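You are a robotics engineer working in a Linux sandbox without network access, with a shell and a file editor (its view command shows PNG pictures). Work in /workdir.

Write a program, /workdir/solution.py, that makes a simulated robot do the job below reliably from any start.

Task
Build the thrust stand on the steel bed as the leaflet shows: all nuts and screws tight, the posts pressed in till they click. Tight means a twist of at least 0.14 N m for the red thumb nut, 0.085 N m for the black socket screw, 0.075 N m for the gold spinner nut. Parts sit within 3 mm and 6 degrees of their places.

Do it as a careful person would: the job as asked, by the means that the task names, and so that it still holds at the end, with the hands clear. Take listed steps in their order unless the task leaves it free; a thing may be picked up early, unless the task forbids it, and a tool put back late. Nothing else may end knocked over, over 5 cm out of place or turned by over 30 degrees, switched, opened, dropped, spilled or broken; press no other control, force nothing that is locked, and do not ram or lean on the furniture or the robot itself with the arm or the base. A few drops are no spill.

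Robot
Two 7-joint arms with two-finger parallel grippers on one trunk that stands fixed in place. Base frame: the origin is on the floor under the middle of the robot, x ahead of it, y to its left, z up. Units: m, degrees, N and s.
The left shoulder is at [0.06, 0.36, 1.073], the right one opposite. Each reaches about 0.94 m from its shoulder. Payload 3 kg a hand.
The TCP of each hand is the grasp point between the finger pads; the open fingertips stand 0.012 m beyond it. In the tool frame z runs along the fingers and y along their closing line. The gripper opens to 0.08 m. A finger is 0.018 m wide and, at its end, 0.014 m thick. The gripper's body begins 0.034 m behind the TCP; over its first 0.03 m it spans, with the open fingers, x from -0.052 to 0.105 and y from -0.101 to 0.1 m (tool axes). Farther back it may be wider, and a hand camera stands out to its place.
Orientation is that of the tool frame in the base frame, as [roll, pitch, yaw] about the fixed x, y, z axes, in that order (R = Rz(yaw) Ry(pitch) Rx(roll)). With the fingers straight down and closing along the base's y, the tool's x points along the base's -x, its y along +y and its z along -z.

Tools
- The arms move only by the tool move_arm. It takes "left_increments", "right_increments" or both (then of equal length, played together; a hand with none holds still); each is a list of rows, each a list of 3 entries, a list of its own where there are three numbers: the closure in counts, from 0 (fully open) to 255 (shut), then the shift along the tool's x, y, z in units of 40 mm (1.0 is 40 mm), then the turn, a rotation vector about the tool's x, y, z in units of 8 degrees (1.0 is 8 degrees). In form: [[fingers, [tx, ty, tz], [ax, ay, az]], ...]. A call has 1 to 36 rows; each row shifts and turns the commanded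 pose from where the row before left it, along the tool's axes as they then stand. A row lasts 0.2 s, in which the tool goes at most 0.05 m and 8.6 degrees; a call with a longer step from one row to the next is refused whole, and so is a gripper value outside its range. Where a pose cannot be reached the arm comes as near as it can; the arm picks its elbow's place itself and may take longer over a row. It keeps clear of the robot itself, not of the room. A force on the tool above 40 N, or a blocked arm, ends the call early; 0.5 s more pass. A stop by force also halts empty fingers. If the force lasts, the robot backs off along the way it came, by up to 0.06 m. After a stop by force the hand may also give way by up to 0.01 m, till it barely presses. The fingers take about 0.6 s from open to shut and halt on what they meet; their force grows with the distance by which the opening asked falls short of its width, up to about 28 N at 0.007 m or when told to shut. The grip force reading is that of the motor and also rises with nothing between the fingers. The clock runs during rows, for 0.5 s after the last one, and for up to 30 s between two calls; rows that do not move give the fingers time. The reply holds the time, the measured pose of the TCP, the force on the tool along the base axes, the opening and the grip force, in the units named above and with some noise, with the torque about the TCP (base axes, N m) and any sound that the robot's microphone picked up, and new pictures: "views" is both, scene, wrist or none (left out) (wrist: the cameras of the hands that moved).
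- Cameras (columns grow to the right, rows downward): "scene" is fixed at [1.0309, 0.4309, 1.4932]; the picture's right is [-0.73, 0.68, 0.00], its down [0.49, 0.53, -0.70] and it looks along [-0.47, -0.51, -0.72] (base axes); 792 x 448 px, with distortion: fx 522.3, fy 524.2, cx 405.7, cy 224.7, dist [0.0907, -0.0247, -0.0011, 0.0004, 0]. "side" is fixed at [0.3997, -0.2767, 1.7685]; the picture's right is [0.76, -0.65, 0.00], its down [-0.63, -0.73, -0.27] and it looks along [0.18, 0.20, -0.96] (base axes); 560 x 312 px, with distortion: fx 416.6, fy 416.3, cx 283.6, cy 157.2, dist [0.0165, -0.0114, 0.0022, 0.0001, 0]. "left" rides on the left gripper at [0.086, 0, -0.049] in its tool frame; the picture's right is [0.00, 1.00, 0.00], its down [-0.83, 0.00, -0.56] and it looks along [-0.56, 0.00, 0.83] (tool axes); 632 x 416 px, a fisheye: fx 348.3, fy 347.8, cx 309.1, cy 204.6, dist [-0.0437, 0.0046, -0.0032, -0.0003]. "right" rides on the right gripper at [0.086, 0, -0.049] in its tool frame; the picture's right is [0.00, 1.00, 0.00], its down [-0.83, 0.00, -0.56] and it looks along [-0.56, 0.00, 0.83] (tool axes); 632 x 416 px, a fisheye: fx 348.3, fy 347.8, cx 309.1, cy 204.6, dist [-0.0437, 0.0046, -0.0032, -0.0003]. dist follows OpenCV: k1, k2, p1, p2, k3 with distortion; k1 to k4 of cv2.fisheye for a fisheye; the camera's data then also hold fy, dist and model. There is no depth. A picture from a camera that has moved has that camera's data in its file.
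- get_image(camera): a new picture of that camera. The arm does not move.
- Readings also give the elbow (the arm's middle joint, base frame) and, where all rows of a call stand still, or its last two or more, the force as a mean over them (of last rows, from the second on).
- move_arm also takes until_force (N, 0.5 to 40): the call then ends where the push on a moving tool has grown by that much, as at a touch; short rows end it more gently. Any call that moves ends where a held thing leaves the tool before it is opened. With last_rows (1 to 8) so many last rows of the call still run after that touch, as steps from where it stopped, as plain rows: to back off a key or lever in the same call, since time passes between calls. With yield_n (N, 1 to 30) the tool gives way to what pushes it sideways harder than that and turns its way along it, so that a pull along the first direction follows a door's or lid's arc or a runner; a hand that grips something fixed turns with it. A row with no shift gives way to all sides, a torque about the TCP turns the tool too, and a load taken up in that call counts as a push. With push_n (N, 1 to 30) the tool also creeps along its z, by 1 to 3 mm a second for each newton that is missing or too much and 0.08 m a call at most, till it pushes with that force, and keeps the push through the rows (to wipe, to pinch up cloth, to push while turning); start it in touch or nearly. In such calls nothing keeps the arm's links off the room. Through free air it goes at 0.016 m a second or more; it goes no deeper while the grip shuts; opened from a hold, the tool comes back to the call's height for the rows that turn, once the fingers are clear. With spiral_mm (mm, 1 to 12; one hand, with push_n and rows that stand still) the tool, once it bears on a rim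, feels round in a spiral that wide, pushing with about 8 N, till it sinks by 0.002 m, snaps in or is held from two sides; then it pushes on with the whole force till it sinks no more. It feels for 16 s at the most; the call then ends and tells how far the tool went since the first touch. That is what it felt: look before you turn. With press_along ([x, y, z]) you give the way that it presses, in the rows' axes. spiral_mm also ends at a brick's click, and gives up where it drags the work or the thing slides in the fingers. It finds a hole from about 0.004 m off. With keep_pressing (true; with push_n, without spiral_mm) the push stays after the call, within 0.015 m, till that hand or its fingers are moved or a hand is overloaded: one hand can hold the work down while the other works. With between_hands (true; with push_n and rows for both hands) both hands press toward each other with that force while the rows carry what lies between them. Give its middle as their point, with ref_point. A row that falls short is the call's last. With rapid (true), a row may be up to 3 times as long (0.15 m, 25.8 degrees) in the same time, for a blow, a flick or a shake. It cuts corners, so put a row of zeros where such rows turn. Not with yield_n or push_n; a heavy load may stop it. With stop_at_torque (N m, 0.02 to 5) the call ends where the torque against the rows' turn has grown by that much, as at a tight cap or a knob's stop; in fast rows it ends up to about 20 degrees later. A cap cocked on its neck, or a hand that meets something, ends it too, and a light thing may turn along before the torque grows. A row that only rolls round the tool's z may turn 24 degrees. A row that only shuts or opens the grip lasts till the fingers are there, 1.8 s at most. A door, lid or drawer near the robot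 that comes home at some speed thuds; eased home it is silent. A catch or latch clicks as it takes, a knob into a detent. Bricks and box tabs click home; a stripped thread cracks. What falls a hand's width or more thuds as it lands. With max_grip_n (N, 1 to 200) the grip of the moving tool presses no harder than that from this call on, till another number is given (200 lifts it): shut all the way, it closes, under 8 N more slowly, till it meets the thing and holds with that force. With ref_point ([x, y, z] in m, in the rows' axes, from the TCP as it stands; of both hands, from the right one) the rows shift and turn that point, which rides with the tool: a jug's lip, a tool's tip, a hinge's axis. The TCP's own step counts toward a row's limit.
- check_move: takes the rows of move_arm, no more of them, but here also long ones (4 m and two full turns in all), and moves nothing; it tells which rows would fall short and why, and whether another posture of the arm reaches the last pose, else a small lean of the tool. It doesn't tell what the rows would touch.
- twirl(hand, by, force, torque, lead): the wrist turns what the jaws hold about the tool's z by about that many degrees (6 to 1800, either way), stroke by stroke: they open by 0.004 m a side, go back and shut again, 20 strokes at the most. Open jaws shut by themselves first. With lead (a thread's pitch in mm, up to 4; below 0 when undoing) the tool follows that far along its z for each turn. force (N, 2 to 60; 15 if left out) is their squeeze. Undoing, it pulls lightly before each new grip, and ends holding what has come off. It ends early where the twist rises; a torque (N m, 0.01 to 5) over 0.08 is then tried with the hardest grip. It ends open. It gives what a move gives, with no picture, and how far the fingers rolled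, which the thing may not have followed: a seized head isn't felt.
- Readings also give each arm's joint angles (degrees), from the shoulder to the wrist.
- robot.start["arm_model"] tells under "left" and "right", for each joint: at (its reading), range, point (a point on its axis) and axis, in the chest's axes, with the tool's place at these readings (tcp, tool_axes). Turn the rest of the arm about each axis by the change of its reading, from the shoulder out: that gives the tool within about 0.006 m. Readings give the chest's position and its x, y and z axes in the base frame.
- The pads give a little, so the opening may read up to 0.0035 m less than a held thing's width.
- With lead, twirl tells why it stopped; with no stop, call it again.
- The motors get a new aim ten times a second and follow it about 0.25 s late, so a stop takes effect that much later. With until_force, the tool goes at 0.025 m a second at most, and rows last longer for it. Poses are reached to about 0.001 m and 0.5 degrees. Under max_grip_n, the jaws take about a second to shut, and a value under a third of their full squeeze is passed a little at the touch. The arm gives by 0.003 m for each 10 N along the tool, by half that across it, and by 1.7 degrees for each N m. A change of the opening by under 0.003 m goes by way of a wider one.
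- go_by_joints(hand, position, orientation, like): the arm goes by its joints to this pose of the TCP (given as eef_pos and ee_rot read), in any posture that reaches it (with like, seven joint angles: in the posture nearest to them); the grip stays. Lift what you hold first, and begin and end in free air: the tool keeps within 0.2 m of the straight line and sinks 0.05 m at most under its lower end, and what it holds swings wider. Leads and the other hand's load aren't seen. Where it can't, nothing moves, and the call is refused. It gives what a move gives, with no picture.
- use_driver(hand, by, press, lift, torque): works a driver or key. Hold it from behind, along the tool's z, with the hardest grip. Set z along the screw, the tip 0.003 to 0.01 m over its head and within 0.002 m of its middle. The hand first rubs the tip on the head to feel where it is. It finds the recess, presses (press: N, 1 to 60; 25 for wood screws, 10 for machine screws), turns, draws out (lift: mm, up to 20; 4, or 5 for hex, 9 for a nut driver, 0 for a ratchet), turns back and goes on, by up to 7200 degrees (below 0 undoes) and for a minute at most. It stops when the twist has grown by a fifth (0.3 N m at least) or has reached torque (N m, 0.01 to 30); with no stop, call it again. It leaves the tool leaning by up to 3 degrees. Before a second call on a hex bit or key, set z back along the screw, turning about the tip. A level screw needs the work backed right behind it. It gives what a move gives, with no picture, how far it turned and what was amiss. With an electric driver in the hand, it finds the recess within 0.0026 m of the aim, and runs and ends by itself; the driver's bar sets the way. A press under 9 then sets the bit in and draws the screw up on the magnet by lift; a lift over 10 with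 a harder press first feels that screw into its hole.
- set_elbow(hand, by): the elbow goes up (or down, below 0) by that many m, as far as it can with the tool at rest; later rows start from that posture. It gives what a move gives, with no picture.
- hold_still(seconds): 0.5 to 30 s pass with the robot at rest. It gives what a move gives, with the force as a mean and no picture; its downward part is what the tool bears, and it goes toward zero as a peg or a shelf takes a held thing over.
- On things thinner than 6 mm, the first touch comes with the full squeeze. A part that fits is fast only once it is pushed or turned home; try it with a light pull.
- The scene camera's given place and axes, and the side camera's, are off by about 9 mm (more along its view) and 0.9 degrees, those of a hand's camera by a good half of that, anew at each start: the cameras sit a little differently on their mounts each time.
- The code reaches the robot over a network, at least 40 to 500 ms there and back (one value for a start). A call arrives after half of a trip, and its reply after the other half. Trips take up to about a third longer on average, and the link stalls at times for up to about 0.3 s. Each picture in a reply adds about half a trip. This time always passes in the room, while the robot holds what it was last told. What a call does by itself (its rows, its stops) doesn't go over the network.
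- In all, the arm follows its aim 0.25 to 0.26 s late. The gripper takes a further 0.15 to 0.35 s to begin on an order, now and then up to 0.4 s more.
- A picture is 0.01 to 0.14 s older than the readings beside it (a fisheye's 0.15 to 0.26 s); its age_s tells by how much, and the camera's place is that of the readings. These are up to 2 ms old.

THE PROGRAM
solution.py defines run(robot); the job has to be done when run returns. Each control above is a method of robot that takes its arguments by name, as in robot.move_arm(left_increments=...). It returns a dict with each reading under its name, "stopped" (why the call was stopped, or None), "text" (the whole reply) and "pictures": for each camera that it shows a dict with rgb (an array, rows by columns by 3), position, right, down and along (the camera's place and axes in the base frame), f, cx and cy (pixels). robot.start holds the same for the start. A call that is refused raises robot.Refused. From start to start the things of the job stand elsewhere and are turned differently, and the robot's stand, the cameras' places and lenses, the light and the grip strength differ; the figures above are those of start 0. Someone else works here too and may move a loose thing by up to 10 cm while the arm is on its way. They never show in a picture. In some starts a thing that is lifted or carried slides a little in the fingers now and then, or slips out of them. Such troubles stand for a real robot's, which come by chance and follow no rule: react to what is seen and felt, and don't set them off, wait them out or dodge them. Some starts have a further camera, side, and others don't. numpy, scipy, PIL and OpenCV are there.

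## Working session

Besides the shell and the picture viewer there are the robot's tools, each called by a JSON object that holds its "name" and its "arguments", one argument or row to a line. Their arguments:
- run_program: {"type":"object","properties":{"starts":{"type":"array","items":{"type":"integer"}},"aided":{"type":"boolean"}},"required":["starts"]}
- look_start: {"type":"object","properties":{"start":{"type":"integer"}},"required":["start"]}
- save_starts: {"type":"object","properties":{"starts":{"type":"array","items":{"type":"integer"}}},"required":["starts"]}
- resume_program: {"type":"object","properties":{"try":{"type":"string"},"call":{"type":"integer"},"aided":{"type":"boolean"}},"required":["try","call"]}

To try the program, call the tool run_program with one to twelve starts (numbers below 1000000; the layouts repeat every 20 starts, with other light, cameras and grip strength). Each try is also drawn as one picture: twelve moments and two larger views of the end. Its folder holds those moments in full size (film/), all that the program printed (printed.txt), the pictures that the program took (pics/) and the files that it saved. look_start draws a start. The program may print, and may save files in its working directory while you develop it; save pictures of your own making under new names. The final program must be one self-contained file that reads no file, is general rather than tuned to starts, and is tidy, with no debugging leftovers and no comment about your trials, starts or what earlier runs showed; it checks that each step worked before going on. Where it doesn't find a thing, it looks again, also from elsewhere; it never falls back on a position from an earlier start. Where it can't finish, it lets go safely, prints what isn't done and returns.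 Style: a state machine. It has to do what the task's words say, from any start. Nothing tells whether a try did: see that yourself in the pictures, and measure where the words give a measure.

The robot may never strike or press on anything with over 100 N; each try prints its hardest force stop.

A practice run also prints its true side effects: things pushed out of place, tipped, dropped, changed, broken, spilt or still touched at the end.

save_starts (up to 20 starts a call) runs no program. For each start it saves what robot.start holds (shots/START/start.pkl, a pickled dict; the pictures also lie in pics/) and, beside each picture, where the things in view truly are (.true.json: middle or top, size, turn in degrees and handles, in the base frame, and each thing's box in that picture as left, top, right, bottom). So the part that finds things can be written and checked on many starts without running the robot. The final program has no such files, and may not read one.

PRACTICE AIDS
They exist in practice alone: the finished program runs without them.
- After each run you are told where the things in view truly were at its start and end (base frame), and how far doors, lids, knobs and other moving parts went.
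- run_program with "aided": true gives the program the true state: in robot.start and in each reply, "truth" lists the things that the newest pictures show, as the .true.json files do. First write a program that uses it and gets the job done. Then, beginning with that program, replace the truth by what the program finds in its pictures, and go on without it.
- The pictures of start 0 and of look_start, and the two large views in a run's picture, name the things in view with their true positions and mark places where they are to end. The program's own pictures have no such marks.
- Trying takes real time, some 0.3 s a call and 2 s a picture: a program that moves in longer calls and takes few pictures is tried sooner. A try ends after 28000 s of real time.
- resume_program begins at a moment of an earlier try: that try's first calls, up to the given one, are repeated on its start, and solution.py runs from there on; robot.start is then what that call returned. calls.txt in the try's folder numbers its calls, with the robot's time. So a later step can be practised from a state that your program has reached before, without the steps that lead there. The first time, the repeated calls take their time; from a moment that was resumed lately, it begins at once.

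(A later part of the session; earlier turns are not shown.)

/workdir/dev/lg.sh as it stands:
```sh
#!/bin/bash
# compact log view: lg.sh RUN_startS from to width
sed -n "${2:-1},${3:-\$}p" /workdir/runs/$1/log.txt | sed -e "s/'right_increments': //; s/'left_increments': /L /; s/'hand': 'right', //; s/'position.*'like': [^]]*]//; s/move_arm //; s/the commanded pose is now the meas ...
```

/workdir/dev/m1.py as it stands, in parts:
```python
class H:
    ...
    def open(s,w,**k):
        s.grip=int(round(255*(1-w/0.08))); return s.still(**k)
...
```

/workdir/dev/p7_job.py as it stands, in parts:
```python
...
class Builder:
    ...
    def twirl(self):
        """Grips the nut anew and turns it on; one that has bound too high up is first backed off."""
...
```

```bash
cd /workdir/dev && sed -n 400,800p p7_job.py
```

```text
        elif slipping or hand.stop:
            self.setbacks += 1.5

    def turn_screw(self, step, tip):
        """Drives the screw under the tip; tells whether the twist has stopped it."""
        hand = self.hand
        for _ in range(12):
            hand.work_driver(3600, step.torque)
            if hand.stop:
                break
            self.seated[step].pose = raised(self.place(step), step.loose / 2 * MM)
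            upright = pointing_down(apply(hand.pose, tip), yaw_of(hand.pose) - 180) @ shift(*-tip)
            hand.follow([upright])
            hand.home_in(upright, tip)
        return "twist" in hand.stop

    def feel_in(self, height, guided):
        """Takes the load down its guide; height() tells how far it has yet to go."""
        hand, step = self.hand, self.step
        hand.lower(height() + 2 * MM, stride=2 * MM)
        if height() > max(guided - 2.5 * MM, 2 * MM):
            hand.push_down(step.push or 7, spiral_mm=min(6, 3 + self.setbacks))
        elif step.push:
            hand.push_down(step.push, ARM_SPLAY)
        before = guided - 0.5 * MM
        while 1.5 * MM < height() < before - 2 * MM:
            before = height()
            hand.push_down(step.push or 6)

    def after_seating(self, pose):
        """Notes that the present part sits at its place, and tells what it needs next."""
        step, thing = self.step, self.thing
        thing.pose, self.seated[step] = pose, thing
        if step.lead:
            slack = 4.5 if self.turned > 0.6 * step.thread else 2
            if not (step in self.fastened and self.sits(step, pose, slack)):
                return State.TWIRL
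        if step in GUARD_STEPS and self.setbacks < MOST_SETBACKS - 2:
            if not (self.posts_are_fast() and self.sits(step, pose, 2.5)):
                return State.PRESS
        if step.part == "driver":
            self.seated.pop(step)
            if step is DRIVER_HOME and not self.fastened.issuperset(SCREW_STEPS):
                return State.NEXT_STEP
        self.done.add(step)
        return State.NEXT_STEP

    # ---- The states --------------------------------------------------------

    def prepare(self):
        """Clears the left arm away and finds the bed."""
        self.bench = Bench()
        self.park(self.left)
        for x, y in FIRST_LOOKS:
            self.right.ask_opening(FULL_OPENING)
            travel(self.bench, self.right, pointing_down((x, y, 1.15), 0, -15) @ shift(*-CAMERA_ON_TOOL))
            self.first_view = self.right.look()
            score, pose = best_of(self.bench.detect(KINDS["bed"], [self.first_view], area_round((0.62, -0.2), 0.4, 0.55)))
            if score > SURE_MERIT:
                self.bench.add("bed", pose)
                self.bench.find_mat([self.first_view])
                return State.SURVEY
        raise Trouble("the steel bed is not in sight")

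    def survey(self):
        """Finds everything on the bench, and how the hand's camera sits."""
        bench = self.bench
        bench.unseen_height = KINDS["driver"].shape.height + 15 * MM
        views = [self.first_view] + self.look_round()
        self.calibrate(views, (12, 10, 8, 6, 4, 3, 2, 1.5, 1))
        bench.find_mat(views)
        for name in ("leaflet", "driver stand", "rack"):
            score, pose = best_of(bench.detect(KINDS[name], views, bench.mat, count=8))
            if score < LEAST_MERIT:
                raise Trouble(f"the {name} is not in sight")
            bench.add(name, pose)
        bench.add("driver", bench.named("driver stand")[0].pose @ shift(z=4 * MM))
        for pose in self.holders(KINDS["post"]):
            bench.add("post", pose)
        for step in LEAFLET_STEPS:
            if step.part in LOOSE_PARTS:
                bench.add(step.part)
        self.find_loose_parts(views)
        for yaw in (60, -60):
            if len(bench.known()) < len(bench.things):
                self.find_loose_parts(self.look_round(yaw))
        for propeller in (thing for thing in bench.named("propeller") if thing.pose is not None):
            score, pose = best_of(bench.detect(KINDS["propeller stand"], views, area_round(propeller.centre, 0.04)))
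            bench.add("propeller stand", pose if score > LEAST_MERIT / 2 else None)
        bench.unseen_height = 0.0
        bed = bench.named("bed")[0]
        close = [view for reach, yaw, tilt in CALIBRATION_LOOKS for view in self.look_at(bed.pose[:3, 3], reach, yaw, tilt)]
        self.calibrate(views + close, (8, 6, 4, 3, 2, 1.5, 1))
        self.calibrate(views + close, (2, 1.5, 1, 1), marks_only=True)
        if len(close) < 3 or merit(BED, bed.pose, close, bench.blockers(bed)) < SURE_MERIT:
            raise Trouble("the views of the bed do not agree")
        bench.find_mat(views)
        self.surveyed = True
        return State.NEXT_STEP

    def next_step(self):
        waiting = [step for step in self.agenda if step not in self.done]
        if not waiting:
            return State.INSPECT
        step = waiting[0]
        if step is not self.step:
            if step.part == "motor":
                self.measure(self.bench.named(step.base)[0])
            if step is POST_STEPS[0]:
                self.right.clicks = self.left.clicks = 0
            self.step, self.setbacks = step, 0
        if step in self.seated:
            self.thing = self.seated[step]
            return State.CHECK
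        spare = [thing for thing in self.bench.named(step.part) if thing not in self.seated.values()]
        just_lost = [thing for thing in spare if thing.pose is None and thing.last_seen is not None]
        self.thing = (just_lost or sorted(spare, key=lambda thing: 999 if thing.pose is None else lean_of(thing.pose) // 20))[0]
        return State.LOCATE if self.thing.pose is None else State.GRIP

    def locate(self):
        """Searches for the present part: where it was last, then all over the bench."""
        thing, bench = self.thing, self.bench
        bench.unseen_height = thing.kind.shape.height + 5 * MM
        try:
            pose = None if thing.last_seen is None else self.seek(thing, nearby=True)
            pose = self.seek(thing, nearby=False) if pose is None else pose
        finally:
            bench.unseen_height = 0.0
        if pose is None:
            self.setbacks += 2
            raise Trouble(f"the {thing.kind.name} can't be found")
        thing.pose = pose
        return self.after_seating(pose) if self.is_in(pose) else State.NEXT_STEP

    def grip(self):
        """Looks at the part once more from just above, and picks it up."""
        hand, thing, looked = self.hand, self.thing, False
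        for _ in range(4):
            grasp = plan_grasp(self.bench, hand, thing, *self.goals(), end_on=self.step.perches)
            if grasp is None:
                return State.STAGE
            hover = raised(thing.pose @ inverse(grasp.approach), HOVER)
            looked &= distance(hand.aim, hover) < 8 * MM and angle_between(hand.aim, hover) < 10
            hand.ask_opening(grasp.opening)
            travel(self.bench, hand, hover)
            if looked:
                break
            views, looked = [hand.look()], True
            self.track(views)
            if thing.kind.shape.height > 50 * MM and lean_of(thing.pose) < 20:
                score, pose = self.fit_in_holder(thing.kind, thing.pose, views, thing)
            else:
                score, pose = settle_on(thing.kind, thing.pose, views, self.bench.blockers(thing), 4)
            if score < (LEAST_MERIT if self.setbacks else SURE_MERIT):
                self.lose(thing, thing.centre)
                raise Trouble(f"the {thing.kind.name} is no longer where it was")
            thing.pose = pose
        else:
            raise Trouble(f"no steady view of the {thing.kind.name} was had")
        self.pick_up(grasp)
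        self.look_at_load()
        return State.DRIVE if self.step is DRIVER_HOME else State.CARRY

    def stage(self):
        """Moves a part that can't go straight to its place to a free spot, upright if it can."""
        if self.driver_is_in_the_way():
            self.plan_driver_detour()
            return State.NEXT_STEP
        self.setbacks += 1
        for hand in (self.right, self.left):
            grasp = plan_grasp(self.bench, hand, self.thing, *self.staging_goals(hand))
            if grasp is not None:
                break
        else:
            self.lose(self.thing, self.thing.centre)
            raise Trouble(f"no hand can get at the {self.step.part}")
        if hand is self.left:
            self.park(self.right)
        self.hand = hand
        hand.ask_opening(grasp.opening)
        travel(self.bench, hand, raised(self.thing.pose @ inverse(grasp.approach), HOVER))
        self.pick_up(grasp)
        self.put_aside()
        return State.RECOVER

    def drive(self):
        """Tightens the next loose screw with the driver that the hand holds."""
        hand = self.hand
        step = next((step for step in SCREW_STEPS if step not in self.fastened), None)
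        if step not in self.seated or lean_of(hand.hold) < 170:
            return State.CARRY

        def head():
            return apply(self.place(step), (0, 0, SCREW.height))

        def over_head(yaw):
            return pointing_down(head() + (step.loose + 4.5) * MM * UP, yaw) @ shift(*-hand.hold[:3, 3])

        yaws = range(0, 360, 15)
        index = easiest(self.bench, hand, [over_head(yaw) for yaw in yaws], hand.opening)
        if index is None:
            raise Trouble("the driver can't be brought over the screw")
        travel(self.bench, hand, raised(over_head(yaws[index]), 30 * MM))
        self.look_at_load()
        if lean_of(hand.hold) < 177.5:
            self.setbacks += 1
            return State.CARRY
        start, tip = over_head(yaws[index]), hand.hold[:3, 3]
        if not self.come_down_to(start):
            raise Trouble("the driver's tip met something over the screw")
        hand.home_in(start, tip)
        stopped = self.turn_screw(step, tip)
        if not stopped:
            hand.lower(20 * MM)
        depth = head()[2] - apply(hand.pose, tip)[2]
        hand.rise(40 * MM)
        if stopped and depth > 1.5 * MM:
            self.seated[step].pose = self.place(step)
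            self.fastened.add(step)
            return State.DRIVE
        if depth > 4 * MM and not self.is_threaded(step):
            self.lose(self.seated[step], head())
            self.done.discard(step)
            raise Trouble("the screw is no longer in its hole")
        raise Trouble("the screw is not tight yet")

    def carry(self):
        """Takes the part to above its place and sees how it sits in the fingers."""
        step = self.step
        for _ in range(3):
            goal = self.carry_over(*self.goals(), (step.entry - step.loose + 35) * MM)
            if goal is None:
                break
            self.goal = inverse(self.place(step)) @ goal
            if self.look_at_load() < 4 * MM:
                if self.holds_end_on() or not step.perches:
                    return State.SET_IN
                break
        self.put_aside()
        raise Trouble(f"the {step.part} has to be gripped anew")

    def set_in(self):
        """Lowers the part on to its guide, feels it in and lets go."""
        hand, step, centre = self.hand, self.step, self.thing.kind.shape.centre
        goal, guided = self.place(step) @ self.goal, (step.entry - step.loose) * MM
        tool = goal @ inverse(hand.hold)
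        start = raised(tool, guided + 3 * MM)

        def height():
            return (apply(hand.pose @ hand.hold, centre) - apply(goal, centre))[2]

        hand.follow([raised(tool, hand.aim[2, 3] - tool[2, 3])])
        if hand.lower(hand.aim[2, 3] - start[2, 3]) and height() > guided + 5 * MM:
            raise Trouble(f"the {step.part} touched something too early")
        hand.home_in(start, apply(hand.hold, centre * (1, 1, 0)))
        self.feel_in(height, guided)
        if height() > 2.5 * MM:
            self.look_at_load()
            if height() > max(2.5 * MM, 0.4 * guided):
                if self.setbacks % 4 == 3 and step.part != "driver":
                    hand.rise(guided + 10 * MM)
                    self.put_aside()
                raise Trouble(f"the {step.part} did not go in")
        self.thing.pose, self.seated[step], self.turned = goal, self.thing, 0.0
        if step.perches:
            hand.load = None
            self.turn_nut()
        hand.let_go(hand.grasp.opening)
        hand.rise(60 * MM)
        return State.CHECK

    def check(self):
        """Sees that the part sits at its place. A screw hardly shows on the
        black mount; it has been felt to go in, and the driver will feel it again."""
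        step, thing = self.step, self.thing
        over_it = np.hypot(*(self.hand.pose[:2, 3] - thing.centre[:2])) < thing.kind.shape.radius + 10 * MM
        for from_here in (True, False)[not over_it:]:
            views = [self.hand.look()] if from_here else self.look_twice_at(thing.centre, 0.13 + thing.kind.shape.radius)
            self.track(views)
            if step in SCREW_STEPS:
                return self.after_seating(thing.pose)
            seats = self.seats(step, yaw_of(inverse(self.place(step)) @ thing.pose))
            score, pose = best_of([self.fit_in_holder(thing.kind, seat, views, thing) for seat in seats if views])
            if score > SURE_MERIT - 0.08 and self.is_in(pose):
                return self.after_seating(pose)
        if self.is_threaded(step):
            self.setbacks += 1
            return self.after_seating(thing.pose)
        self.lose(thing, thing.centre)
        raise Trouble(f"the {step.part} is not seen at its place")

    def twirl(self):
        """Grips the nut anew and turns it on; one that has bound too high up is first backed off."""
        hand, step, nut = self.hand, self.step, self.thing
        place = self.place(step)
        spot = (*place[:2, 3], max(nut.pose[2, 3], place[2, 3]) + 15.5 * MM)
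        opening = (nut.kind.grips[0][2] + 12) * MM
        tools = [pointing_down(spot, yaw) for yaw in range(0, 360, 15)]
        index = easiest(self.bench, hand, tools, opening, skip=nut)
        if index is None:
            raise Trouble(f"the fingers can't get round the {step.part}")
        hand.ask_opening(opening)
        travel(self.bench, hand, raised(tools[index], 50 * MM))
        if not self.come_down_to(tools[index]):
            raise Trouble(f"the fingers met something on their way to the {step.part}")
        if step in self.fastened:
            self.fastened.remove(step)
            self.turned += hand.twirl(-300, step.lead, 2 * step.torque)
            self.setbacks += 2
        self.turn_nut()
        hand.set_opening(opening)
        hand.rise(50 * MM)
        return State.CHECK

    def press(self):
        """Presses on one post after the other with the shut fingers, through the
        ring if that is on, till all have clicked and the present part is down."""
        hand, thing = self.hand, self.thing
        is_down = self.sits(self.step, thing.pose, 2.5)
        top = POST.height + 4 * MM * (RING_STEP in self.seated)
        hand.ask_opening(0)
        for step in (step for step in reversed(POST_STEPS) if step in self.seated):
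            spot = apply(self.place(step), (0, 0, top)) + FINGERTIP_BEYOND * UP
            tools = [pointing_down(spot + 6 * MM * UP, yaw) for yaw in range(0, 360, 30)]
            index = easiest(self.bench, hand, raised(np.array(tools), 12 * MM * (not is_down)), 0)
            if index is None:
                raise Trouble("the fingers can't get at a post")
            travel(self.bench, hand, raised(tools[index], 25 * MM))
            self.come_down_to(raised(tools[index], -3 * MM))
            hand.push_down(min(28, 15 + 2 * self.setbacks), ARM_SPLAY)
            hand.rise(30 * MM)
            if is_down and self.posts_are_fast():
                break
        self.setbacks += 1
        self.look_at(thing.centre, 0.13 + thing.kind.shape.radius, wrap(yaw_of(hand.aim) - 180))
        return State.CHECK

    def recover(self):
        """Gets the hands clear and takes the job up again."""
        hand = self.hand
        if hand.pose[2, 3] < self.bench.height + 0.2:
            hand.rise(50 * MM)
        if hand is self.left:
            if hand.load:
                self.put_aside()
            self.park(hand)
            self.hand = self.right
        if not self.surveyed:
            return State.PREPARE
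        if self.hand.load:
            return State.DRIVE if self.step is DRIVER_HOME else State.CARRY
        return State.NEXT_STEP

    def inspect(self):
        """Takes a last look at the finished stand and clears the hand away."""
        views = self.look_twice_at(self.place(RING_STEP)[:3, 3], 0.22)
        self.track(views)
        faults = []
        for step, thing in self.seated.items():
            if step.part in ("propeller", "guard ring") and views:
                _, pose = self.fit_in_holder(thing.kind, thing.pose, views, thing)
                if not self.sits(step, pose, 3):
                    faults.append(f"the {step.part} is not quite at its place")
        self.park(self.right)
        if not self.posts_are_fast():
            faults.append("a post was not heard to click")
        print("Not done: " + "; ".join(faults) + "." if faults else "The thrust stand is built.")
        return State.DONE

    def give_up(self):
        """Lets go safely and tells what is not done."""
        for action in (self.put_aside,) * bool(self.hand.load) + (lambda: self.park(self.hand),):
            try:
                action()
            except Trouble as trouble:
                print(f"Setback: {trouble}.")
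        undone = [step.part for step in LEAFLET_STEPS
                  if step not in self.done or (step in SCREW_STEPS and step not in self.fastened)]
        print("Not done: " + ", ".join(undone) + ".")
        return State.DONE


def run(robot):
    Builder(robot).run()
```

```bash
cd /workdir/dev && cat p5_bench.py; cat lib.py t34.py tap.py tail.py hook_a.py build.sh
```

```text
# --------------------------------------------------------------------------
# The bench: what is known to stand where
# --------------------------------------------------------------------------

USUAL_BENCH_HEIGHT = 0.74
TALLEST_THING = 0.28
MAT_TO_WALL = 45 * MM
SURE_MERIT, LEAST_MERIT = 0.5, 0.3


class Relief:
    """How high things stand over each spot of the bench, with a tight, a fair
    and a wide margin round them."""
    CELL = 1.5 * MM
    CORNER = np.array([0.05, -0.95])
    SIZE = np.array([800, 1100])
    TIGHT, FAIR, WIDE = range(3)

    def __init__(self, things, floor):
        heights = np.full(self.SIZE, floor, np.float32)
        for thing in things:
            for corners, planes in thing.kind.shape.solids:
                self._add_solid(heights, apply(thing.pose, corners), planes @ inverse(thing.pose))
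        self.layers = []
        for size, repeats in ((3, 1), (5, 1), (5, 3)):
            disc = cv2.getStructuringElement(cv2.MORPH_ELLIPSE, (size, size))
            heights = cv2.dilate(heights, disc, iterations=repeats)
            self.layers.append(heights)

    def cells(self, points):
        return np.clip(np.rint((points[..., :2] - self.CORNER) / self.CELL).astype(int), 0, self.SIZE - 1)

    def _add_solid(self, heights, corners, planes):
        cells = self.cells(corners)
        window = tuple(slice(low, high + 1) for low, high in zip(cells.min(0), cells.max(0)))
        spots = np.moveaxis(np.mgrid[window], 0, -1) * self.CELL + self.CORNER
        rise = np.where(np.abs(planes[:, 2]) < 1e-9, 1e-9, planes[:, 2])
        limits = -(spots @ planes[:, :2].T + planes[:, 3]) / rise
        top, bottom = limits[..., rise > 0].min(-1), limits[..., rise < 0].max(-1)
        heights[window] = np.where(top > bottom, np.maximum(heights[window], top), heights[window])

    def headroom(self, points, margin):
        """How far each row of points stays above the relief."""
        cells = self.cells(points)
        return (points[..., 2] - self.layers[margin][cells[..., 0], cells[..., 1]]).min(-1)


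class Bench:
    """The things on the bench, its mat, and the wall on its right."""

    def __init__(self):
        self.height = USUAL_BENCH_HEIGHT
        self.unseen_height = TALLEST_THING
        self.mat = None
        self.things = []
        self._relief = (None, None)

    def add(self, name, pose=None):
        self.things.append(Thing(KINDS[name], pose))
        return self.things[-1]

    def named(self, name):
        return [thing for thing in self.things if thing.kind.name == name]

    def known(self, skip=None):
        return [thing for thing in self.things if thing.pose is not None and thing is not skip]

    def blockers(self, skip=None):
        return [(thing.kind.shape, thing.pose) for thing in self.known(skip)]

    def relief(self, skip=None):
        floor = self.height + self.unseen_height
        state = floor, [thing.pose.tobytes() for thing in self.known(skip)]
        if state != self._relief[0]:
            self._relief = state, Relief(self.known(skip), floor)
        return self._relief[1]

    def wall_gap(self, points):
        """How far each row of points stays from the wall."""
        wall = -1.0 if self.mat is None else self.mat[1][0] - MAT_TO_WALL
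        return points[..., 1].min(-1) - wall

    def overlap(self, shape, pose, skip=None):
        """How deep a shape at a pose would stand in the known things."""
        depths = [0.0]
        for thing in self.known(skip):
            other = thing.kind.shape
            if np.linalg.norm(thing.centre - apply(pose, shape.centre)) < shape.radius + other.radius:
                between = inverse(thing.pose) @ pose
                depths.append(other.depth(apply(between, shape.probes)).min())
                depths.append(shape.depth(apply(inverse(between), other.probes)).min())
                depths.append(other.depth(apply(between, shape.solids[0][0].mean(0)[None]))[0])
        return -min(depths)

    def track(self, base, views, held=()):
        """Corrects the place of the bed or of a holder, and so of all that stands on it."""
        blockers, corners = self.blockers(base) + list(held), base.kind.shape.corners
        near, far = (settle_on(base.kind, base.pose, views, blockers, span) for span in (2, 12))
        score, pose = far if far[0] > near[0] + 0.05 else near
        if score > LEAST_MERIT and np.abs(apply(pose, corners) - apply(base.pose, corners)).max() > 0.6 * MM:
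            back = inverse(base.pose)
            for thing in self.known():
                spot = (back @ thing.pose)[:2, 3]
                if (corners.min(0)[:2] < spot).all() and (spot < corners.max(0)[:2]).all():
                    thing.pose = pose @ back @ thing.pose

    def area(self):
        """Where things may lie: on the mat or next to it."""
        (front, back), (right, left) = self.mat
        return (front - 15 * MM, back + 15 * MM), (right - 30 * MM, left + 0.12)

    def find_mat(self, views):
        top = TopView(views, area_round(self.named("bed")[0].centre, 0.34, 0.46), self.height, 2 * MM)
        green = cv2.morphologyEx(np.uint8(top.paint("green") > 0.5), cv2.MORPH_OPEN, np.ones((7, 7)))
        xs, ys = top.xs[green.sum(0) > 40], top.ys[green.sum(1) > 40]
        if len(xs) < 50 or len(ys) < 50:
            raise Trouble("the mat is not in sight")
        self.mat = (xs[0], xs[-1]), (ys[0], ys[-1])

    def detect(self, kind, views, area, support=0.0, fall=(0, 0), count=5):
        """Where a thing that is not known yet may lie, on a support of the given
        height: (merit, pose) pairs, best first."""
        shape = kind.shape
        rest = raised(resting(shape, *fall), self.height + support)
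        if fall == (0, 0):
            level, period = rest[2, 3] + kind.level * MM, kind.period
        else:
            level, period = np.percentile(apply(rest, shape.points)[:, 2], 70), 360 * (fall != (0, 180))
        stride = np.clip(math.degrees(5 * MM / shape.radius), 5, 20)
        yaws = np.linspace(0, period, max(1, round(period / stride)), endpoint=False)
        if kind.name == "leaflet":
            yaws, period = np.arange(-30, 31, 2.5), 0

        def both_ways(spot):
            frame = upright_frame(shape, spot)
            return [spot, frame @ turn("z", 180) @ inverse(frame) @ spot][:1 + (period == 360)]

        def has_room(spot):
            return min(self.overlap(shape, pose) for pose in both_ways(spot)) < 4 * MM

        found, blockers = [], self.blockers()
        spots = likely_spots(shape, rest, level, yaws, views, area, 8 * count)
        for spot in itertools.islice(filter(has_room, spots), count):
            seeing = nearest_views(apply(spot, shape.centre), views) or views
            for pose in both_ways(spot):
                if self.overlap(shape, pose) < 4 * MM:
                    score, pose = settle_on(kind, pose, seeing, blockers, max(4, shape.radius / MM / 12))
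                    if self.overlap(shape, pose) < 2 * MM:
                        found.append((score * min(1, 0.3 + share_in_sight(shape, pose, seeing, blockers)), pose))
        return sorted(found, key=lambda fit: -fit[0])


def area_round(point, half_x, half_y=None):
    half_y = half_y or half_x
    return (point[0] - half_x, point[0] + half_x), (point[1] - half_y, point[1] + half_y)


def common_area(first, second):
    """What two areas share, or None."""
    shared = [(max(a[0], b[0]), min(a[1], b[1])) for a, b in zip(first, second)]
    return shared if all(low < high for low, high in shared) else None
# dev: loads the parts of the program into this namespace + helpers
import glob,os,pickle,time
_d=os.path.dirname(os.path.abspath(__file__))
for _f in sorted(glob.glob(_d+'/p[0-9]*.py')): exec(compile(open(_f).read(),_f,'exec'))
from sheet import sheet
np.set_printoptions(precision=2,suppress=True,linewidth=200)
def load(run,cam='right'):
    L=[l for l in pickle.load(open(glob.glob('/workdir/runs/%s/log.pkl'%run)[0],'rb')) if l['cam']==cam and l['tag']]
    m=np.eye(4); V=[]
    for l in L:
        v=View(l['pic'],m,l['pose'],l['w']); v.tag=l['tag']; v.truth=l['truth'] or []; V.append(v)
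    return V
def overlay(items,view,size=330,pad=14,gamma=0.75,blockers=(),dots=True):
    ls=[Outline(s,p,view,blockers) for s,p in items]
    px=np.vstack([l.pixels for l in ls])
    if not len(px): return np.zeros((size,size,3),np.uint8)
    c=(px.min(0)+px.max(0))/2; h=np.ptp(px,axis=0).max()/2+pad; k=size/2/h
    A=np.array([[k,0,size/2-k*c[0]],[0,k,size/2-k*c[1]]])
    im=cv2.warpAffine(view.rgb,A,(size,size),flags=cv2.INTER_CUBIC); im=(255*np.clip(im/255.,0,1)**gamma).astype(np.uint8)
    if dots:
      for p in px@A[:,:2].T+A[:,2]: cv2.circle(im,tuple(np.round(p*16).astype(int).tolist()),12,(255,255,0),-1,cv2.LINE_AA,4)
    return im
def show_twist(T): t=pose_twist(T); return np.append(t[:3]*1e3,np.degrees(t[3:]))
ORIGIN={'block':(0,0,6),'cell':(-53.5,0,13.25),'thumb':(0,0,7),'motor':(0,0,24),'screw':(0,0,9),'driver':(0,0,71.5),'propeller':(0,0,4.5),'spinner':(0,0,11),'post':(0,0,38),'guard ring':(6.75,0,8),'bed':(-30,0,18)}
def true_poses(truth,name):
    return [flat(*t['centre'],t['yaw'])@shift(*(-np.array(ORIGIN[name])*MM)) for t in truth if name in t['name']]
def loadc(run,s):
    V=load('%s_start%d'%(run,s)); m,P=pickle.load(open(_d+'/cal%d.pk'%s,'rb')); V[0].mount[:]=m; return V,P
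SH={'block':SPACER,'cell':CELL,'thumb':THUMB_NUT,'motor':MOTOR,'screw':SCREW,'driver':DRIVER,'propeller':PROPELLER,'spinner':SPINNER,'post':POST,'guard ring':RING}
def loadp(run):
    f=open('/workdir/runs/%s/pics.pk'%run,'rb'); V=[]
    while True:
        try: d=pickle.load(f)
        except Exception: break
        d['pic']['rgb']=cv2.imdecode(d['pic']['rgb'],1)
        v=View(d['pic'],d['mount'],d['pose'],d['w']); v.__dict__.update({k:d[k] for k in ('n','tag','truth','things','load','height')}); V.append(v)
    for v in V: v.mount=V[-1].mount
    return V
def bench_of(v,skip=()):
    W=Bench(); W.height=v.height; W.unseen_height=0
    for n,p in v.things:
        if n not in skip: W.add(n,p)
    return W
def mosaic(ims,cols,name):
    ims=list(ims); ims+=[np.zeros_like(ims[0])]*(-len(ims)%cols)
    cv2.imwrite('/workdir/v/'+name,np.vstack([np.hstack(ims[i:i+cols]) for i in range(0,len(ims),cols)])[...,::-1])
def crop(v,pt,half,size=400,gamma=.6):
    c=v.project(np.array(pt)); k=size/2/half; A=np.array([[k,0,size/2-k*c[0]],[0,k,size/2-k*c[1]]])
    return (255*np.clip(cv2.warpAffine(v.rgb,A,(size,size),flags=cv2.INTER_CUBIC)/255.,0,1)**gamma).astype(np.uint8)
def byn(V,n): return [v for v in V if v.n==n][0]
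def ps(P): return 'None' if P is None else '(%.1f,%.1f,%.1f y%.1f l%.1f)'%(*(P[:3,3]*1e3),yaw_of(P),lean_of(P))
from lib import *
import sys
f=open('/workdir/runs/%s/pics.pk'%sys.argv[1],'rb'); D=[]
while True:
    d=pickle.load(f)
    if not d['tag'].startswith(('prepare','survey')): D.append(d); break
    D.append(d)
groups=[]
for d in D[:-1]:
    if d['tag'].startswith('prepare'): groups.append([])
    groups[-1].append(d)
for gi,g in enumerate(groups):
    nxt=groups[gi+1][0] if gi+1<len(groups) else D[-1]
    print('attempt',gi,len(g),'mounts',show_twist(g[0]['mount']),show_twist(g[-1]['mount']),show_twist(nxt['mount']))
    V=[]
    m=nxt['mount'].copy()
    for d in g:
        pic=dict(d['pic']); pic['rgb']=cv2.imdecode(pic['rgb'],1); V.append(View(pic,m,d['pose'],d['w']))
    th=g[-1]['things']; W=Bench()
    for n,p in th: W.add(n,p)
    bed=W.named('bed')[0]; close=V[-7:]
    P=refine(BED,bed.pose,V,bed.pose,spread(10,10,5,yaw=2),W.blockers(bed),(8,6,4,3,2,1.5,1,1))
    print('   bed',ps(bed.pose),ps(P),'agree',np.round(agreement(BED,P,close,W.blockers(bed)),2),[np.round(agreement(BED,P,[v],W.blockers(bed)),2).tolist() for v in close])
    if gi==0: mosaic([overlay([(BED,P)],v,size=400,blockers=W.blockers(bed)) for v in close],4,'a.png')
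import time as _t, pickle as _pk
class Tap:
    """development only: logs every call"""
    def __init__(s,r):
        s._r=r; s.start=r.start; s.Refused=r.Refused; s._f=open('log.txt','w'); s._n=0; s._t0=_t.time()
    def __getattr__(s,name):
        fn=getattr(s._r,name)
        def call(**k):
            s._n+=1
            d={a:(('%d rows g%d'%(len(b),b[-1][0])) if a.endswith('increments') else b) for a,b in k.items()}
            try: rep=fn(**k)
            except s._r.Refused as e:
                s._f.write('#%d %s %s REFUSED %s\n'%(s._n,name,d,e)); s._f.flush(); raise
            h=k.get('hand') or ('left' if 'left_increments' in k and 'right_increments' not in k else 'right')
            known=('clock','left_','right_','chest','left joints','right joints','taken')
            extra=[l for l in rep['text'].split('\n') if not l.startswith(known)]
            st=''
            if h+'_eef_pos' in rep:
                st='q%s '%[round(x) for x in rep[h+'_joint angles']]+'t%.1f p%s r%s F%s M%s w%.4f gf%.1f'%(rep['clock'],rep[h+'_eef_pos'],rep[h+'_ee_rot'],rep[h+'_contact_force'],rep[h+'_moment'],rep[h+'_gripper_width'],rep[h+'_finger_force'])
            s._f.write('#%d [%.0f] %s %s %s %s %s\n'%(s._n,_t.time()-s._t0,name,d,st,('STOP '+str(rep['stopped'])) if rep.get('stopped') else '',' | '.join(extra))); s._f.flush()
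            s.last=rep
            if name=='twirl' and 'fingers rolled' not in rep:
                s._f.write('KEYS %s\n'%list(rep)); print('NO KEY',[k for k in rep if 'roll' in k]); rep['fingers rolled']=float(rep['text'].split('fingers rolled:')[1].split()[0])
            return rep
        return call

# ---- development logging
import sys as _sys, traceback as _tb
PICS=[]; CUR={'b':None,'state':'','truth':[]}
_NM={'spacer':'block','load cell':'cell','thumb nut':'thumb','spinner nut':'spinner'}
_OR={'block':(0,0,6),'cell':(-53.5,0,13.25),'thumb':(0,0,7),'motor':(0,0,24),'screw':(0,0,9),'driver':(0,0,71.5),'propeller':(0,0,4.5),'spinner':(0,0,11),'post':(0,0,38),'guard ring':(6.75,0,8),'bed':(-30,0,18)}
def say(*a):
    CUR['f'].write(' '.join(str(x) for x in a)+'\n'); CUR['f'].flush()
def _ps(P): return 'None' if P is None else '(%.1f,%.1f,%.1f y%.1f l%.1f)'%(*(P[:3,3]*1e3),yaw_of(P),lean_of(P))
def _err(shape,P):
    k=[k for k in KINDS.values() if k.shape is shape]
    if not k or P is None: return ''
    n=_NM.get(k[0].name,k[0].name)
    if n not in _OR: return k[0].name
    c=apply(P,np.array(_OR[n] if n!='guard ring' else (0,0,8))*MM)
    T=[t for t in CUR['truth'] if n in t['name']]
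    if not T: return n
    def cen(t): return np.array(t['centre'])-(apply(turn('z',t['yaw']),(6.75*MM,0,0)) if n=='guard ring' else 0)
    t=min(T,key=lambda t:np.linalg.norm(cen(t)-c))
    return '%s err(%.1f,%.1f,%.1f) yaw%.1f truelean%d'%(n,*((c-cen(t))*1e3),wrap(yaw_of(P)-t['yaw'],k[0].period) if k[0].period else 0,t['tilt'])
def _wrap_look():
    old=Hand.look
    def look(s):
        v=old(s); rep=s.robot.last; CUR['truth']=rep.get('truth') or []
        pic=dict(rep['pictures'][s.side]); pic['rgb']=cv2.imencode('.png',np.asarray(pic['rgb']))[1]
        b=CUR['b']
        _pk.dump(dict(n=s.robot._n,tag='%s %s'%(CUR['state'],b.step.part if b.step else ''),pic=pic,pose=s.pose.copy(),w=s.opening,truth=CUR['truth'],mount=s.mount.copy(),
            things=[(t.kind.name,t.pose) for t in b.bench.things],load=(s.load.kind.name,s.hold,s.grasp.contact) if s.load else None,height=b.bench.height),CUR['p']); CUR['p'].flush()
        return v
    Hand.look=look
    g=globals()
    oldf=g['fit_in_fingers']
    def fif(shape,pose,view,contact):
        sc,P=oldf(shape,pose,view,contact); d=pose_twist(inverse(pose)@P)
        say('    #%d in hand %.2f moved(%.1f,%.1f,%.1f) turned %.1f'%(CUR['r']._n,sc,*((apply(P,shape.centre)-apply(pose,shape.centre))*1e3),angle_between(P,pose)),_err(shape,P)); return sc,P
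    g['fit_in_fingers']=fif
    olds=g['settle_on']
    def so(kind,pose,views,bl,span):
        sc,P=olds(kind,pose,views,bl,span)
        if _sys._getframe(1).f_code.co_name!='detect': say('    #%d settle %.2f'%(CUR['r']._n,sc),_ps(P),_err(kind.shape,P))
        return sc,P
    g['settle_on']=so
    oldp=g['plan_grasp']
    def pg(bench,hand,thing,*a,**k):
        t=_t.process_time(); G=oldp(bench,hand,thing,*a,**k)
        say('    grasp',None if G is None else '%s tool%s contact%s open%.0f'%(hand.side,_ps(thing.pose@inverse(G.approach)@turn('y',180))+(' roll%.0f'%angle_between(G.hold,G.approach)),(G.contact*1e3).round(1),G.opening*1e3),'cpu%.1f'%(_t.process_time()-t)); return G
    g['plan_grasp']=pg
    oldh=Builder.fit_in_holder
    def fh(s,kind,pose,views,skip=None):
        sc,P=oldh(s,kind,pose,views,skip)
        if skip is not None: say('    #%d holder %.2f'%(CUR['r']._n,sc),_ps(P),'rel',_ps(inverse(s.place(s.step))@P) if CUR['state']!='grip' else '',_err(kind.shape,P))
        return sc,P
    Builder.fit_in_holder=fh
    oldc=Builder.candidates
    def cand(s,kind,views,area):
        F=oldc(s,kind,views,area); say('    #%d candidates'%CUR['r']._n,*['%.2f%s'%(sc,_ps(P)) for sc,P in F[:3]]); return F
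    Builder.candidates=cand
    olde=Builder.examine
    def ex(s,thing,pose):
        sc,P=olde(s,thing,pose); say('    #%d examine %.2f'%(CUR['r']._n,sc),_ps(P),_err(thing.kind.shape,P)); return sc,P
    Builder.examine=ex
    for st in State:
        if st is State.DONE: continue
        def mk(name,fn):
            def w(s):
                CUR['state']=name; r=CUR['r']
                say('#%d t%.0f cpu%.0f %s %s sb%.1f'%(r._n,r.last['clock'],_t.process_time()-CUR['t0'],name.upper(),s.step.part if s.step else '',s.setbacks))
                try: out=fn(s)
                except Trouble as e: say('  !! #%d'%r._n,type(e).__name__,e); raise
                if name=='survey':
                    say('    mount',(pose_twist(s.right.mount)*[1e3,1e3,1e3,57.3,57.3,57.3]).round(2),'mat',np.round(s.bench.mat,3).tolist())
                    for t in s.bench.things: say('     ',t.kind.name,_ps(t.pose))
                if CUR.get('hook'): out=CUR['hook'](s,name,out) or out
                return out
            return w
        setattr(Builder,st.name.lower(),mk(st.name.lower(),getattr(Builder,st.name.lower())))
_wrap_look()
def run(robot):
    CUR['f']=open('out.txt','w'); CUR['p']=open('pics.pk','wb'); CUR['t0']=_t.process_time()
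    CUR['r']=r=Tap(robot); r.last=robot.start
    CUR['b']=b=Builder(r)
    try: b.run()
    except Exception: say(_tb.format_exc()); print('CRASH',_tb.format_exc()[-400:])
    say('END t%.0f cpu%.0f'%(r.last['clock'],_t.process_time()-CUR['t0']))
import os as _os,re as _re
_m=_re.search(r'start(\d+)',_os.getcwd()); _S=int(_m.group(1)) if _m else 0
def _hook(b,name,out):
    if CUR['r'].last['clock']>4500: return State.DONE
CUR['hook']=_hook
_CNT={}
def _probe(hand,what,grip):
    k=_CNT[what]=_CNT.get(what,0)+1
    sign=1 if (k==1 and what!='spinner') else -1
    if grip: hand.set_opening(0)
    for i in range(26 if sign<0 else 20):
        rep=hand._play([[255,[0,0,0],[0,0,sign*(i>0)/8]]]+hand._still_rows(7),keeps_aim=False,views='wrist')
        p=np.array(rep['right_eef_pos']); T=[t for t in rep.get('truth') or [] if what in t['name']]
        t=min(T,key=lambda t:np.hypot(*(np.array(t['centre'])-p)[:2])) if T else {}
        say('PROBE',what,sign,i,'yaw',rep['right_ee_rot'][2],'M',rep['right_moment'],'F',rep['right_contact_force'],'true',t.get('yaw'),'gf',rep['right_finger_force'])
        if abs(rep['right_moment'][2])>0.32: break
    if grip: hand.set_opening(0.03)
if _S in (1001,1009):
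    _ot=Hand.twirl; _od=Hand.work_driver
    def _tw(s,d,lead,tq):
        r=_ot(s,d,lead,tq); st=s.stop
        if 'rose to' in st: _probe(s,'thumb' if lead==1.0 else 'spinner',True); s.stop=st
        return r
    def _wd(s,d,tq):
        _od(s,d,tq); st=s.stop
        if 'twist' in st: _probe(s,'screw',False); s.stop=st
    Hand.twirl=_tw; Hand.work_driver=_wd
#!/bin/bash
# build.sh            -> plain program;  build.sh dev [extra.py] -> with logging tail
cd /workdir/dev
cat p[0-9]*.py > ../solution.py
if [ "$1" = dev ]; then cat tap.py tail.py $2 >> ../solution.py; fi
python3 -m py_compile ../solution.py && wc -l ../solution.py
```

```bash
cd /workdir/dev && grep PROBE ../runs/015_start1001/out.txt | grep thumb | cut -c1-170 | head -50; Q=1 ./lg.sh 015_start1001 126 134 420; sed -n 126,136p ../runs/015_start1001/calls.txt | cut -c1-200; grep -n "THUMB_NUT\b" p2_shapes.py | head
```

```text
PROBE thumb 1 0 yaw -109.8 M [0.02, 0.03, 0.05] F [0.5, 0.7, -1.0] true 25.0 gf 27.0
PROBE thumb 1 1 yaw -110.7 M [-0.03, -0.09, 0.12] F [-1.0, -0.3, 0.8] true 25.0 gf 26.9
PROBE thumb 1 2 yaw -111.6 M [0.02, 0.05, 0.08] F [0.0, 0.5, 0.2] true 25.0 gf 26.7
PROBE thumb 1 3 yaw -112.5 M [-0.01, -0.01, 0.07] F [-1.8, -2.2, 1.3] true 25.0 gf 27.1
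PROBE thumb 1 4 yaw -113.6 M [0.06, 0.09, 0.15] F [-0.6, 1.0, 0.2] true 24.0 gf 26.9
PROBE thumb 1 5 yaw -114.6 M [-0.06, -0.09, 0.12] F [-0.8, -0.7, 1.0] true 24.0 gf 26.9
PROBE thumb 1 6 yaw -115.6 M [-0.06, -0.16, 0.13] F [-0.7, 0.1, 0.0] true 23.0 gf 26.9
PROBE thumb 1 7 yaw -116.4 M [0.0, 0.06, 0.11] F [0.2, -0.9, -0.8] true 23.0 gf 26.6
PROBE thumb 1 8 yaw -117.6 M [0.02, 0.05, 0.09] F [0.7, 1.0, 0.0] true 22.0 gf 27.2
PROBE thumb 1 9 yaw -118.5 M [-0.12, -0.11, 0.1] F [0.5, 0.2, 0.1] true 22.0 gf 26.3
PROBE thumb 1 10 yaw -119.8 M [-0.06, -0.14, 0.04] F [0.5, 0.1, 0.2] true 21.0 gf 27.3
PROBE thumb 1 11 yaw -120.7 M [0.06, 0.1, 0.0] F [-0.1, -0.9, -0.5] true 21.0 gf 26.7
PROBE thumb 1 12 yaw -121.6 M [-0.05, 0.07, 0.07] F [-1.6, -1.2, 0.5] true 21.0 gf 27.0
PROBE thumb 1 13 yaw -122.6 M [-0.01, -0.08, 0.1] F [-1.0, -0.3, 1.1] true 21.0 gf 26.8
PROBE thumb 1 14 yaw -123.5 M [0.01, -0.01, 0.13] F [-0.4, -0.6, 0.1] true 20.0 gf 27.1
PROBE thumb 1 15 yaw -124.6 M [-0.08, -0.13, 0.05] F [-0.3, 0.1, -0.2] true 20.0 gf 27.0
PROBE thumb 1 16 yaw -125.5 M [-0.1, -0.09, 0.12] F [-0.1, 0.0, 0.7] true 20.0 gf 27.2
PROBE thumb 1 17 yaw -126.6 M [0.04, -0.02, 0.11] F [-0.2, 0.3, 0.0] true 20.0 gf 27.2
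PROBE thumb 1 18 yaw -127.5 M [0.02, -0.05, 0.04] F [-1.5, 0.0, 0.5] true 20.0 gf 26.9
PROBE thumb 1 19 yaw -128.6 M [0.03, 0.03, 0.1] F [-0.9, -0.6, 1.1] true 20.0 gf 26.9
PROBE thumb -1 0 yaw -178.4 M [0.06, -0.03, 0.01] F [-0.4, -0.3, 1.6] true -12.0 gf 26.8
PROBE thumb -1 1 yaw -177.5 M [0.09, 0.02, -0.04] F [-0.2, 0.1, 0.8] true -12.0 gf 27.0
PROBE thumb -1 2 yaw -176.5 M [0.01, 0.02, -0.05] F [-0.2, -1.6, 0.1] true -12.0 gf 27.5
PROBE thumb -1 3 yaw -175.5 M [-0.13, 0.01, -0.13] F [-1.4, -0.9, 0.3] true -12.0 gf 26.7
PROBE thumb -1 4 yaw -174.4 M [0.11, -0.04, -0.05] F [0.6, -0.1, 0.2] true -11.0 gf 26.7
PROBE thumb -1 5 yaw -173.5 M [-0.04, 0.01, -0.07] F [-1.2, 0.1, 0.2] true -11.0 gf 26.9
PROBE thumb -1 6 yaw -172.6 M [-0.08, -0.04, 0.08] F [-0.8, -0.1, -0.2] true -10.0 gf 27.0
PROBE thumb -1 7 yaw -171.5 M [0.08, 0.04, -0.06] F [-0.5, 0.1, -0.5] true -9.0 gf 26.8
PROBE thumb -1 8 yaw -170.5 M [0.0, 0.06, 0.03] F [-0.1, 1.3, 0.0] true -8.0 gf 27.1
PROBE thumb -1 9 yaw -169.4 M [-0.06, 0.04, -0.11] F [0.1, 0.4, -0.4] true -7.0 gf 27.3
PROBE thumb -1 10 yaw -168.4 M [-0.02, 0.0, 0.05] F [0.5, -0.1, -0.6] true -6.0 gf 27.0
PROBE thumb -1 11 yaw -167.5 M [0.11, 0.01, -0.1] F [-0.5, -0.8, 0.4] true -6.0 gf 27.1
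PROBE thumb -1 12 yaw -166.4 M [0.1, 0.05, -0.04] F [-1.1, -1.6, 0.7] true -4.0 gf 27.6
PROBE thumb -1 13 yaw -165.5 M [-0.01, -0.05, -0.04] F [0.7, 0.1, -0.5] true -4.0 gf 27.1
PROBE thumb -1 14 yaw -164.6 M [0.11, 0.07, -0.07] F [1.2, 0.8, 0.2] true -3.0 gf 27.4
PROBE thumb -1 15 yaw -163.4 M [-0.08, -0.07, -0.06] F [-0.5, 0.7, -0.6] true -1.0 gf 27.0
PROBE thumb -1 16 yaw -162.5 M [0.1, 0.06, -0.03] F [0.2, 0.0, 1.3] true 0.0 gf 26.9
PROBE thumb -1 17 yaw -161.5 M [-0.06, -0.04, 0.05] F [0.3, -0.3, -0.1] true 1.0 gf 27.3
PROBE thumb -1 18 yaw -160.4 M [-0.13, -0.08, -0.03] F [-0.7, -0.2, -0.3] true 2.0 gf 27.0
PROBE thumb -1 19 yaw -159.5 M [-0.05, 0.01, -0.01] F [-0.3, 0.2, 0.5] true 3.0 gf 26.9
PROBE thumb -1 20 yaw -158.5 M [0.03, -0.06, -0.01] F [0.6, -1.0, 0.1] true 4.0 gf 27.1
PROBE thumb -1 21 yaw -157.6 M [-0.09, -0.01, -0.02] F [-0.6, -0.1, 0.5] true 5.0 gf 27.0
PROBE thumb -1 22 yaw -156.6 M [0.01, 0.04, -0.03] F [1.1, -1.2, -0.2] true 6.0 gf 27.1
PROBE thumb -1 23 yaw -155.4 M [-0.01, -0.01, -0.04] F [0.6, 0.2, 1.1] true 7.0 gf 27.2
PROBE thumb -1 24 yaw -154.4 M [0.06, 0.06, -0.03] F [3.4, -0.8, 1.3] true 8.0 gf 27.0
PROBE thumb -1 25 yaw -153.5 M [-0.06, -0.03, -0.06] F [0.9, 0.2, -0.2] true 9.0 gf 26.5
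#126 {7 rows g153,until_force: 3.0} q[47,38,-23,107,22,40,86] t389.8 p[0.6371,-0.0932,0.8229] r[-179.8,0.2,105.0] F[-0.8,0.5,-0.1] M[0.03,0.03,0.01] w0.0316 gf0.0  
#127 {1 rows g153} q[47,38,-23,107,22,40,86] t390.7 p[0.6377,-0.0926,0.8241] r[179.8,-0.2,105.0] F[-0.5,0.4,0.6] M[0.03,0.03,0.03] w0.0316 gf0.1  
#128 {1 rows g153} q[47,38,-23,107,22,40,86] t391.6 p[0.6361,-0.093,0.8238] r[-179.8,0.2,105.0] F[0.2,0.8,-0.1] M[0.0,-0.01,-0.03] w0.0316 gf0.1  
#129 {1 rows g153} q[47,38,-23,107,22,40,86] t392.7 p[0.6377,-0.0937,0.8241] r[179.8,-0.2,105.0] F[-0.8,0.4,-0.7] M[0.0,0.04,0.01] w0.0316 gf0.0  
#130 {1 rows g153} q[47,38,-23,107,22,40,86] t393.6 p[0.6375,-0.0932,0.8241] r[-179.8,0.2,105.1] F[0.5,0.0,0.0] M[0.01,0.0,-0.02] w0.0316 gf0.0  
#131 {7 rows g153,until_force: 3.0} q[46,41,-22,106,23,38,85] t395.7 p[0.637,-0.0926,0.7989] r[-179.9,0.2,105.0] F[-0.9,0.4,-0.2] M[0.05,-0.01,-0.03] w0.0316 gf0.1  
#132 twirl {by: 1800,force: 30,lead: 1.0,torque: 0.2} q[17,38,8,107,-9,36,-40] t418.1 p[0.6367,-0.0938,0.7991] r[-180.0,-0.3,-109.8] F[-0.2,0.0,0.0] M[0.0,0.02,0.01] w0.0299 gf0.0 STOP the twist at the wrist rose to the torque asked for fingers rolled: 85.0 | strokes: 3 | stopped: the twist at the wrist rose to the torque asked for
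#133 {1 rows g255} q[17,38,8,107,-9,36,-40] t419.4 p[0.6367,-0.0938,0.7991] r[-180.0,-0.3,-109.8] F[1.5,0.4,-0.2] M[0.03,-0.03,-0.02] w0.0186 gf26.9  
#134 {8 rows g255,views: wrist} q[17,38,8,107,-9,36,-40] t421.7 p[0.6367,-0.0938,0.7991] r[-180.0,-0.3,-109.8] F[0.5,0.7,-1.0] M[0.02,0.03,0.05] w0.0186 gf27.0  
126 389.8 s move_arm
127 390.7 s move_arm
128 391.6 s move_arm
129 392.7 s move_arm
130 393.6 s move_arm
131 395.7 s move_arm
132 418.1 s twirl
133 419.4 s move_arm
134 421.7 s move_arm
135 424.2 s move_arm
136 426.6 s move_arm
149:THUMB_NUT = Shape([("red", lathe((8.3, 0), (9.8, 3.5), (9.8, 14)))], [(None, circle(3.2, z=14, sides=16))])
228:    Kind("thumb nut", THUMB_NUT, 14, 0, round_grips(20, 10), ((0, 90), (0, 180)), 22),
```

```bash
cd /workdir && ls runs/015_start1001; cat > solution.py <<'EOF'
import numpy as np
def run(robot):
    f=open('out.txt','w')
    def say(*a): f.write(' '.join(str(x) for x in a)+'\n'); f.flush()
    Z=[0,0,0]
    def yaw(g):
        rep=robot.move_arm(right_increments=[[g,Z,Z]],views='wrist')
        p=np.array(rep['right_eef_pos']); T=[t for t in rep.get('truth') or [] if 'thumb' in t['name']]
        t=min(T,key=lambda t:np.hypot(*(np.array(t['centre'])-p)[:2])) if T else {}
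        return 'true %s z%s hand %s M%s gf%s'%(t.get('yaw'),t.get('centre',[0,0,0])[2],rep['right_ee_rot'][2],rep['right_moment'],rep['right_finger_force'])
    def tw(by,tq,force=30):
        try: rep=robot.twirl(hand='right',by=by,force=force,lead=1.0*np.sign(by),torque=tq)
        except robot.Refused as e: say('refused',e); return
        say('twirl',by,tq,force,'rolled',rep.get('fingers rolled'),'|',rep['stopped'],'|',[l for l in rep['text'].split('\n') if l.startswith('heard')],yaw(160))
    say(yaw(160))
    rep=robot.hold_still(seconds=2); say(list(rep)); say(rep['text'])
    tw(-150,1.0)
    for tq in (0.02,0.04,0.06,0.08,0.1,0.12,0.14,0.17,0.2,0.2,0.25,0.25,0.3):
        tw(200,tq)
    tw(-150,1.0)
    def roll(deg,grip,rate=4.0):
        n=int(round(abs(deg)/rate))
        for a in range(0,n,36):
            rep=robot.move_arm(right_increments=[[grip,Z,[0,0,np.sign(deg)*rate/8]]]*min(36,n-a))
        return rep
    first=True
    for g in (2,2,3,4,6,8,10,13,16,20,24,200):
        robot.move_arm(right_increments=[[160,Z,Z]])
        roll(-60,160,8)
        robot.move_arm(right_increments=[[255,Z,Z]],max_grip_n=g)
        robot.move_arm(right_increments=[[255,Z,Z]]*4)
        rep=roll(60,255,4)
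        M=[rep['right_moment'][2]]
        for _ in range(5): M.append(robot.move_arm(right_increments=[[255,Z,Z]])['right_moment'][2])
        say('grip',g,'M',M,yaw(255))
    robot.move_arm(right_increments=[[160,Z,Z]])
    for tq in (0.2,0.25,0.3,0.35,0.4,0.5):
        tw(200,tq)
EOF
```

```text
calls.txt
film
film.png
log.txt
out.txt
pics
pics.pk
printed.txt
solution.py
```

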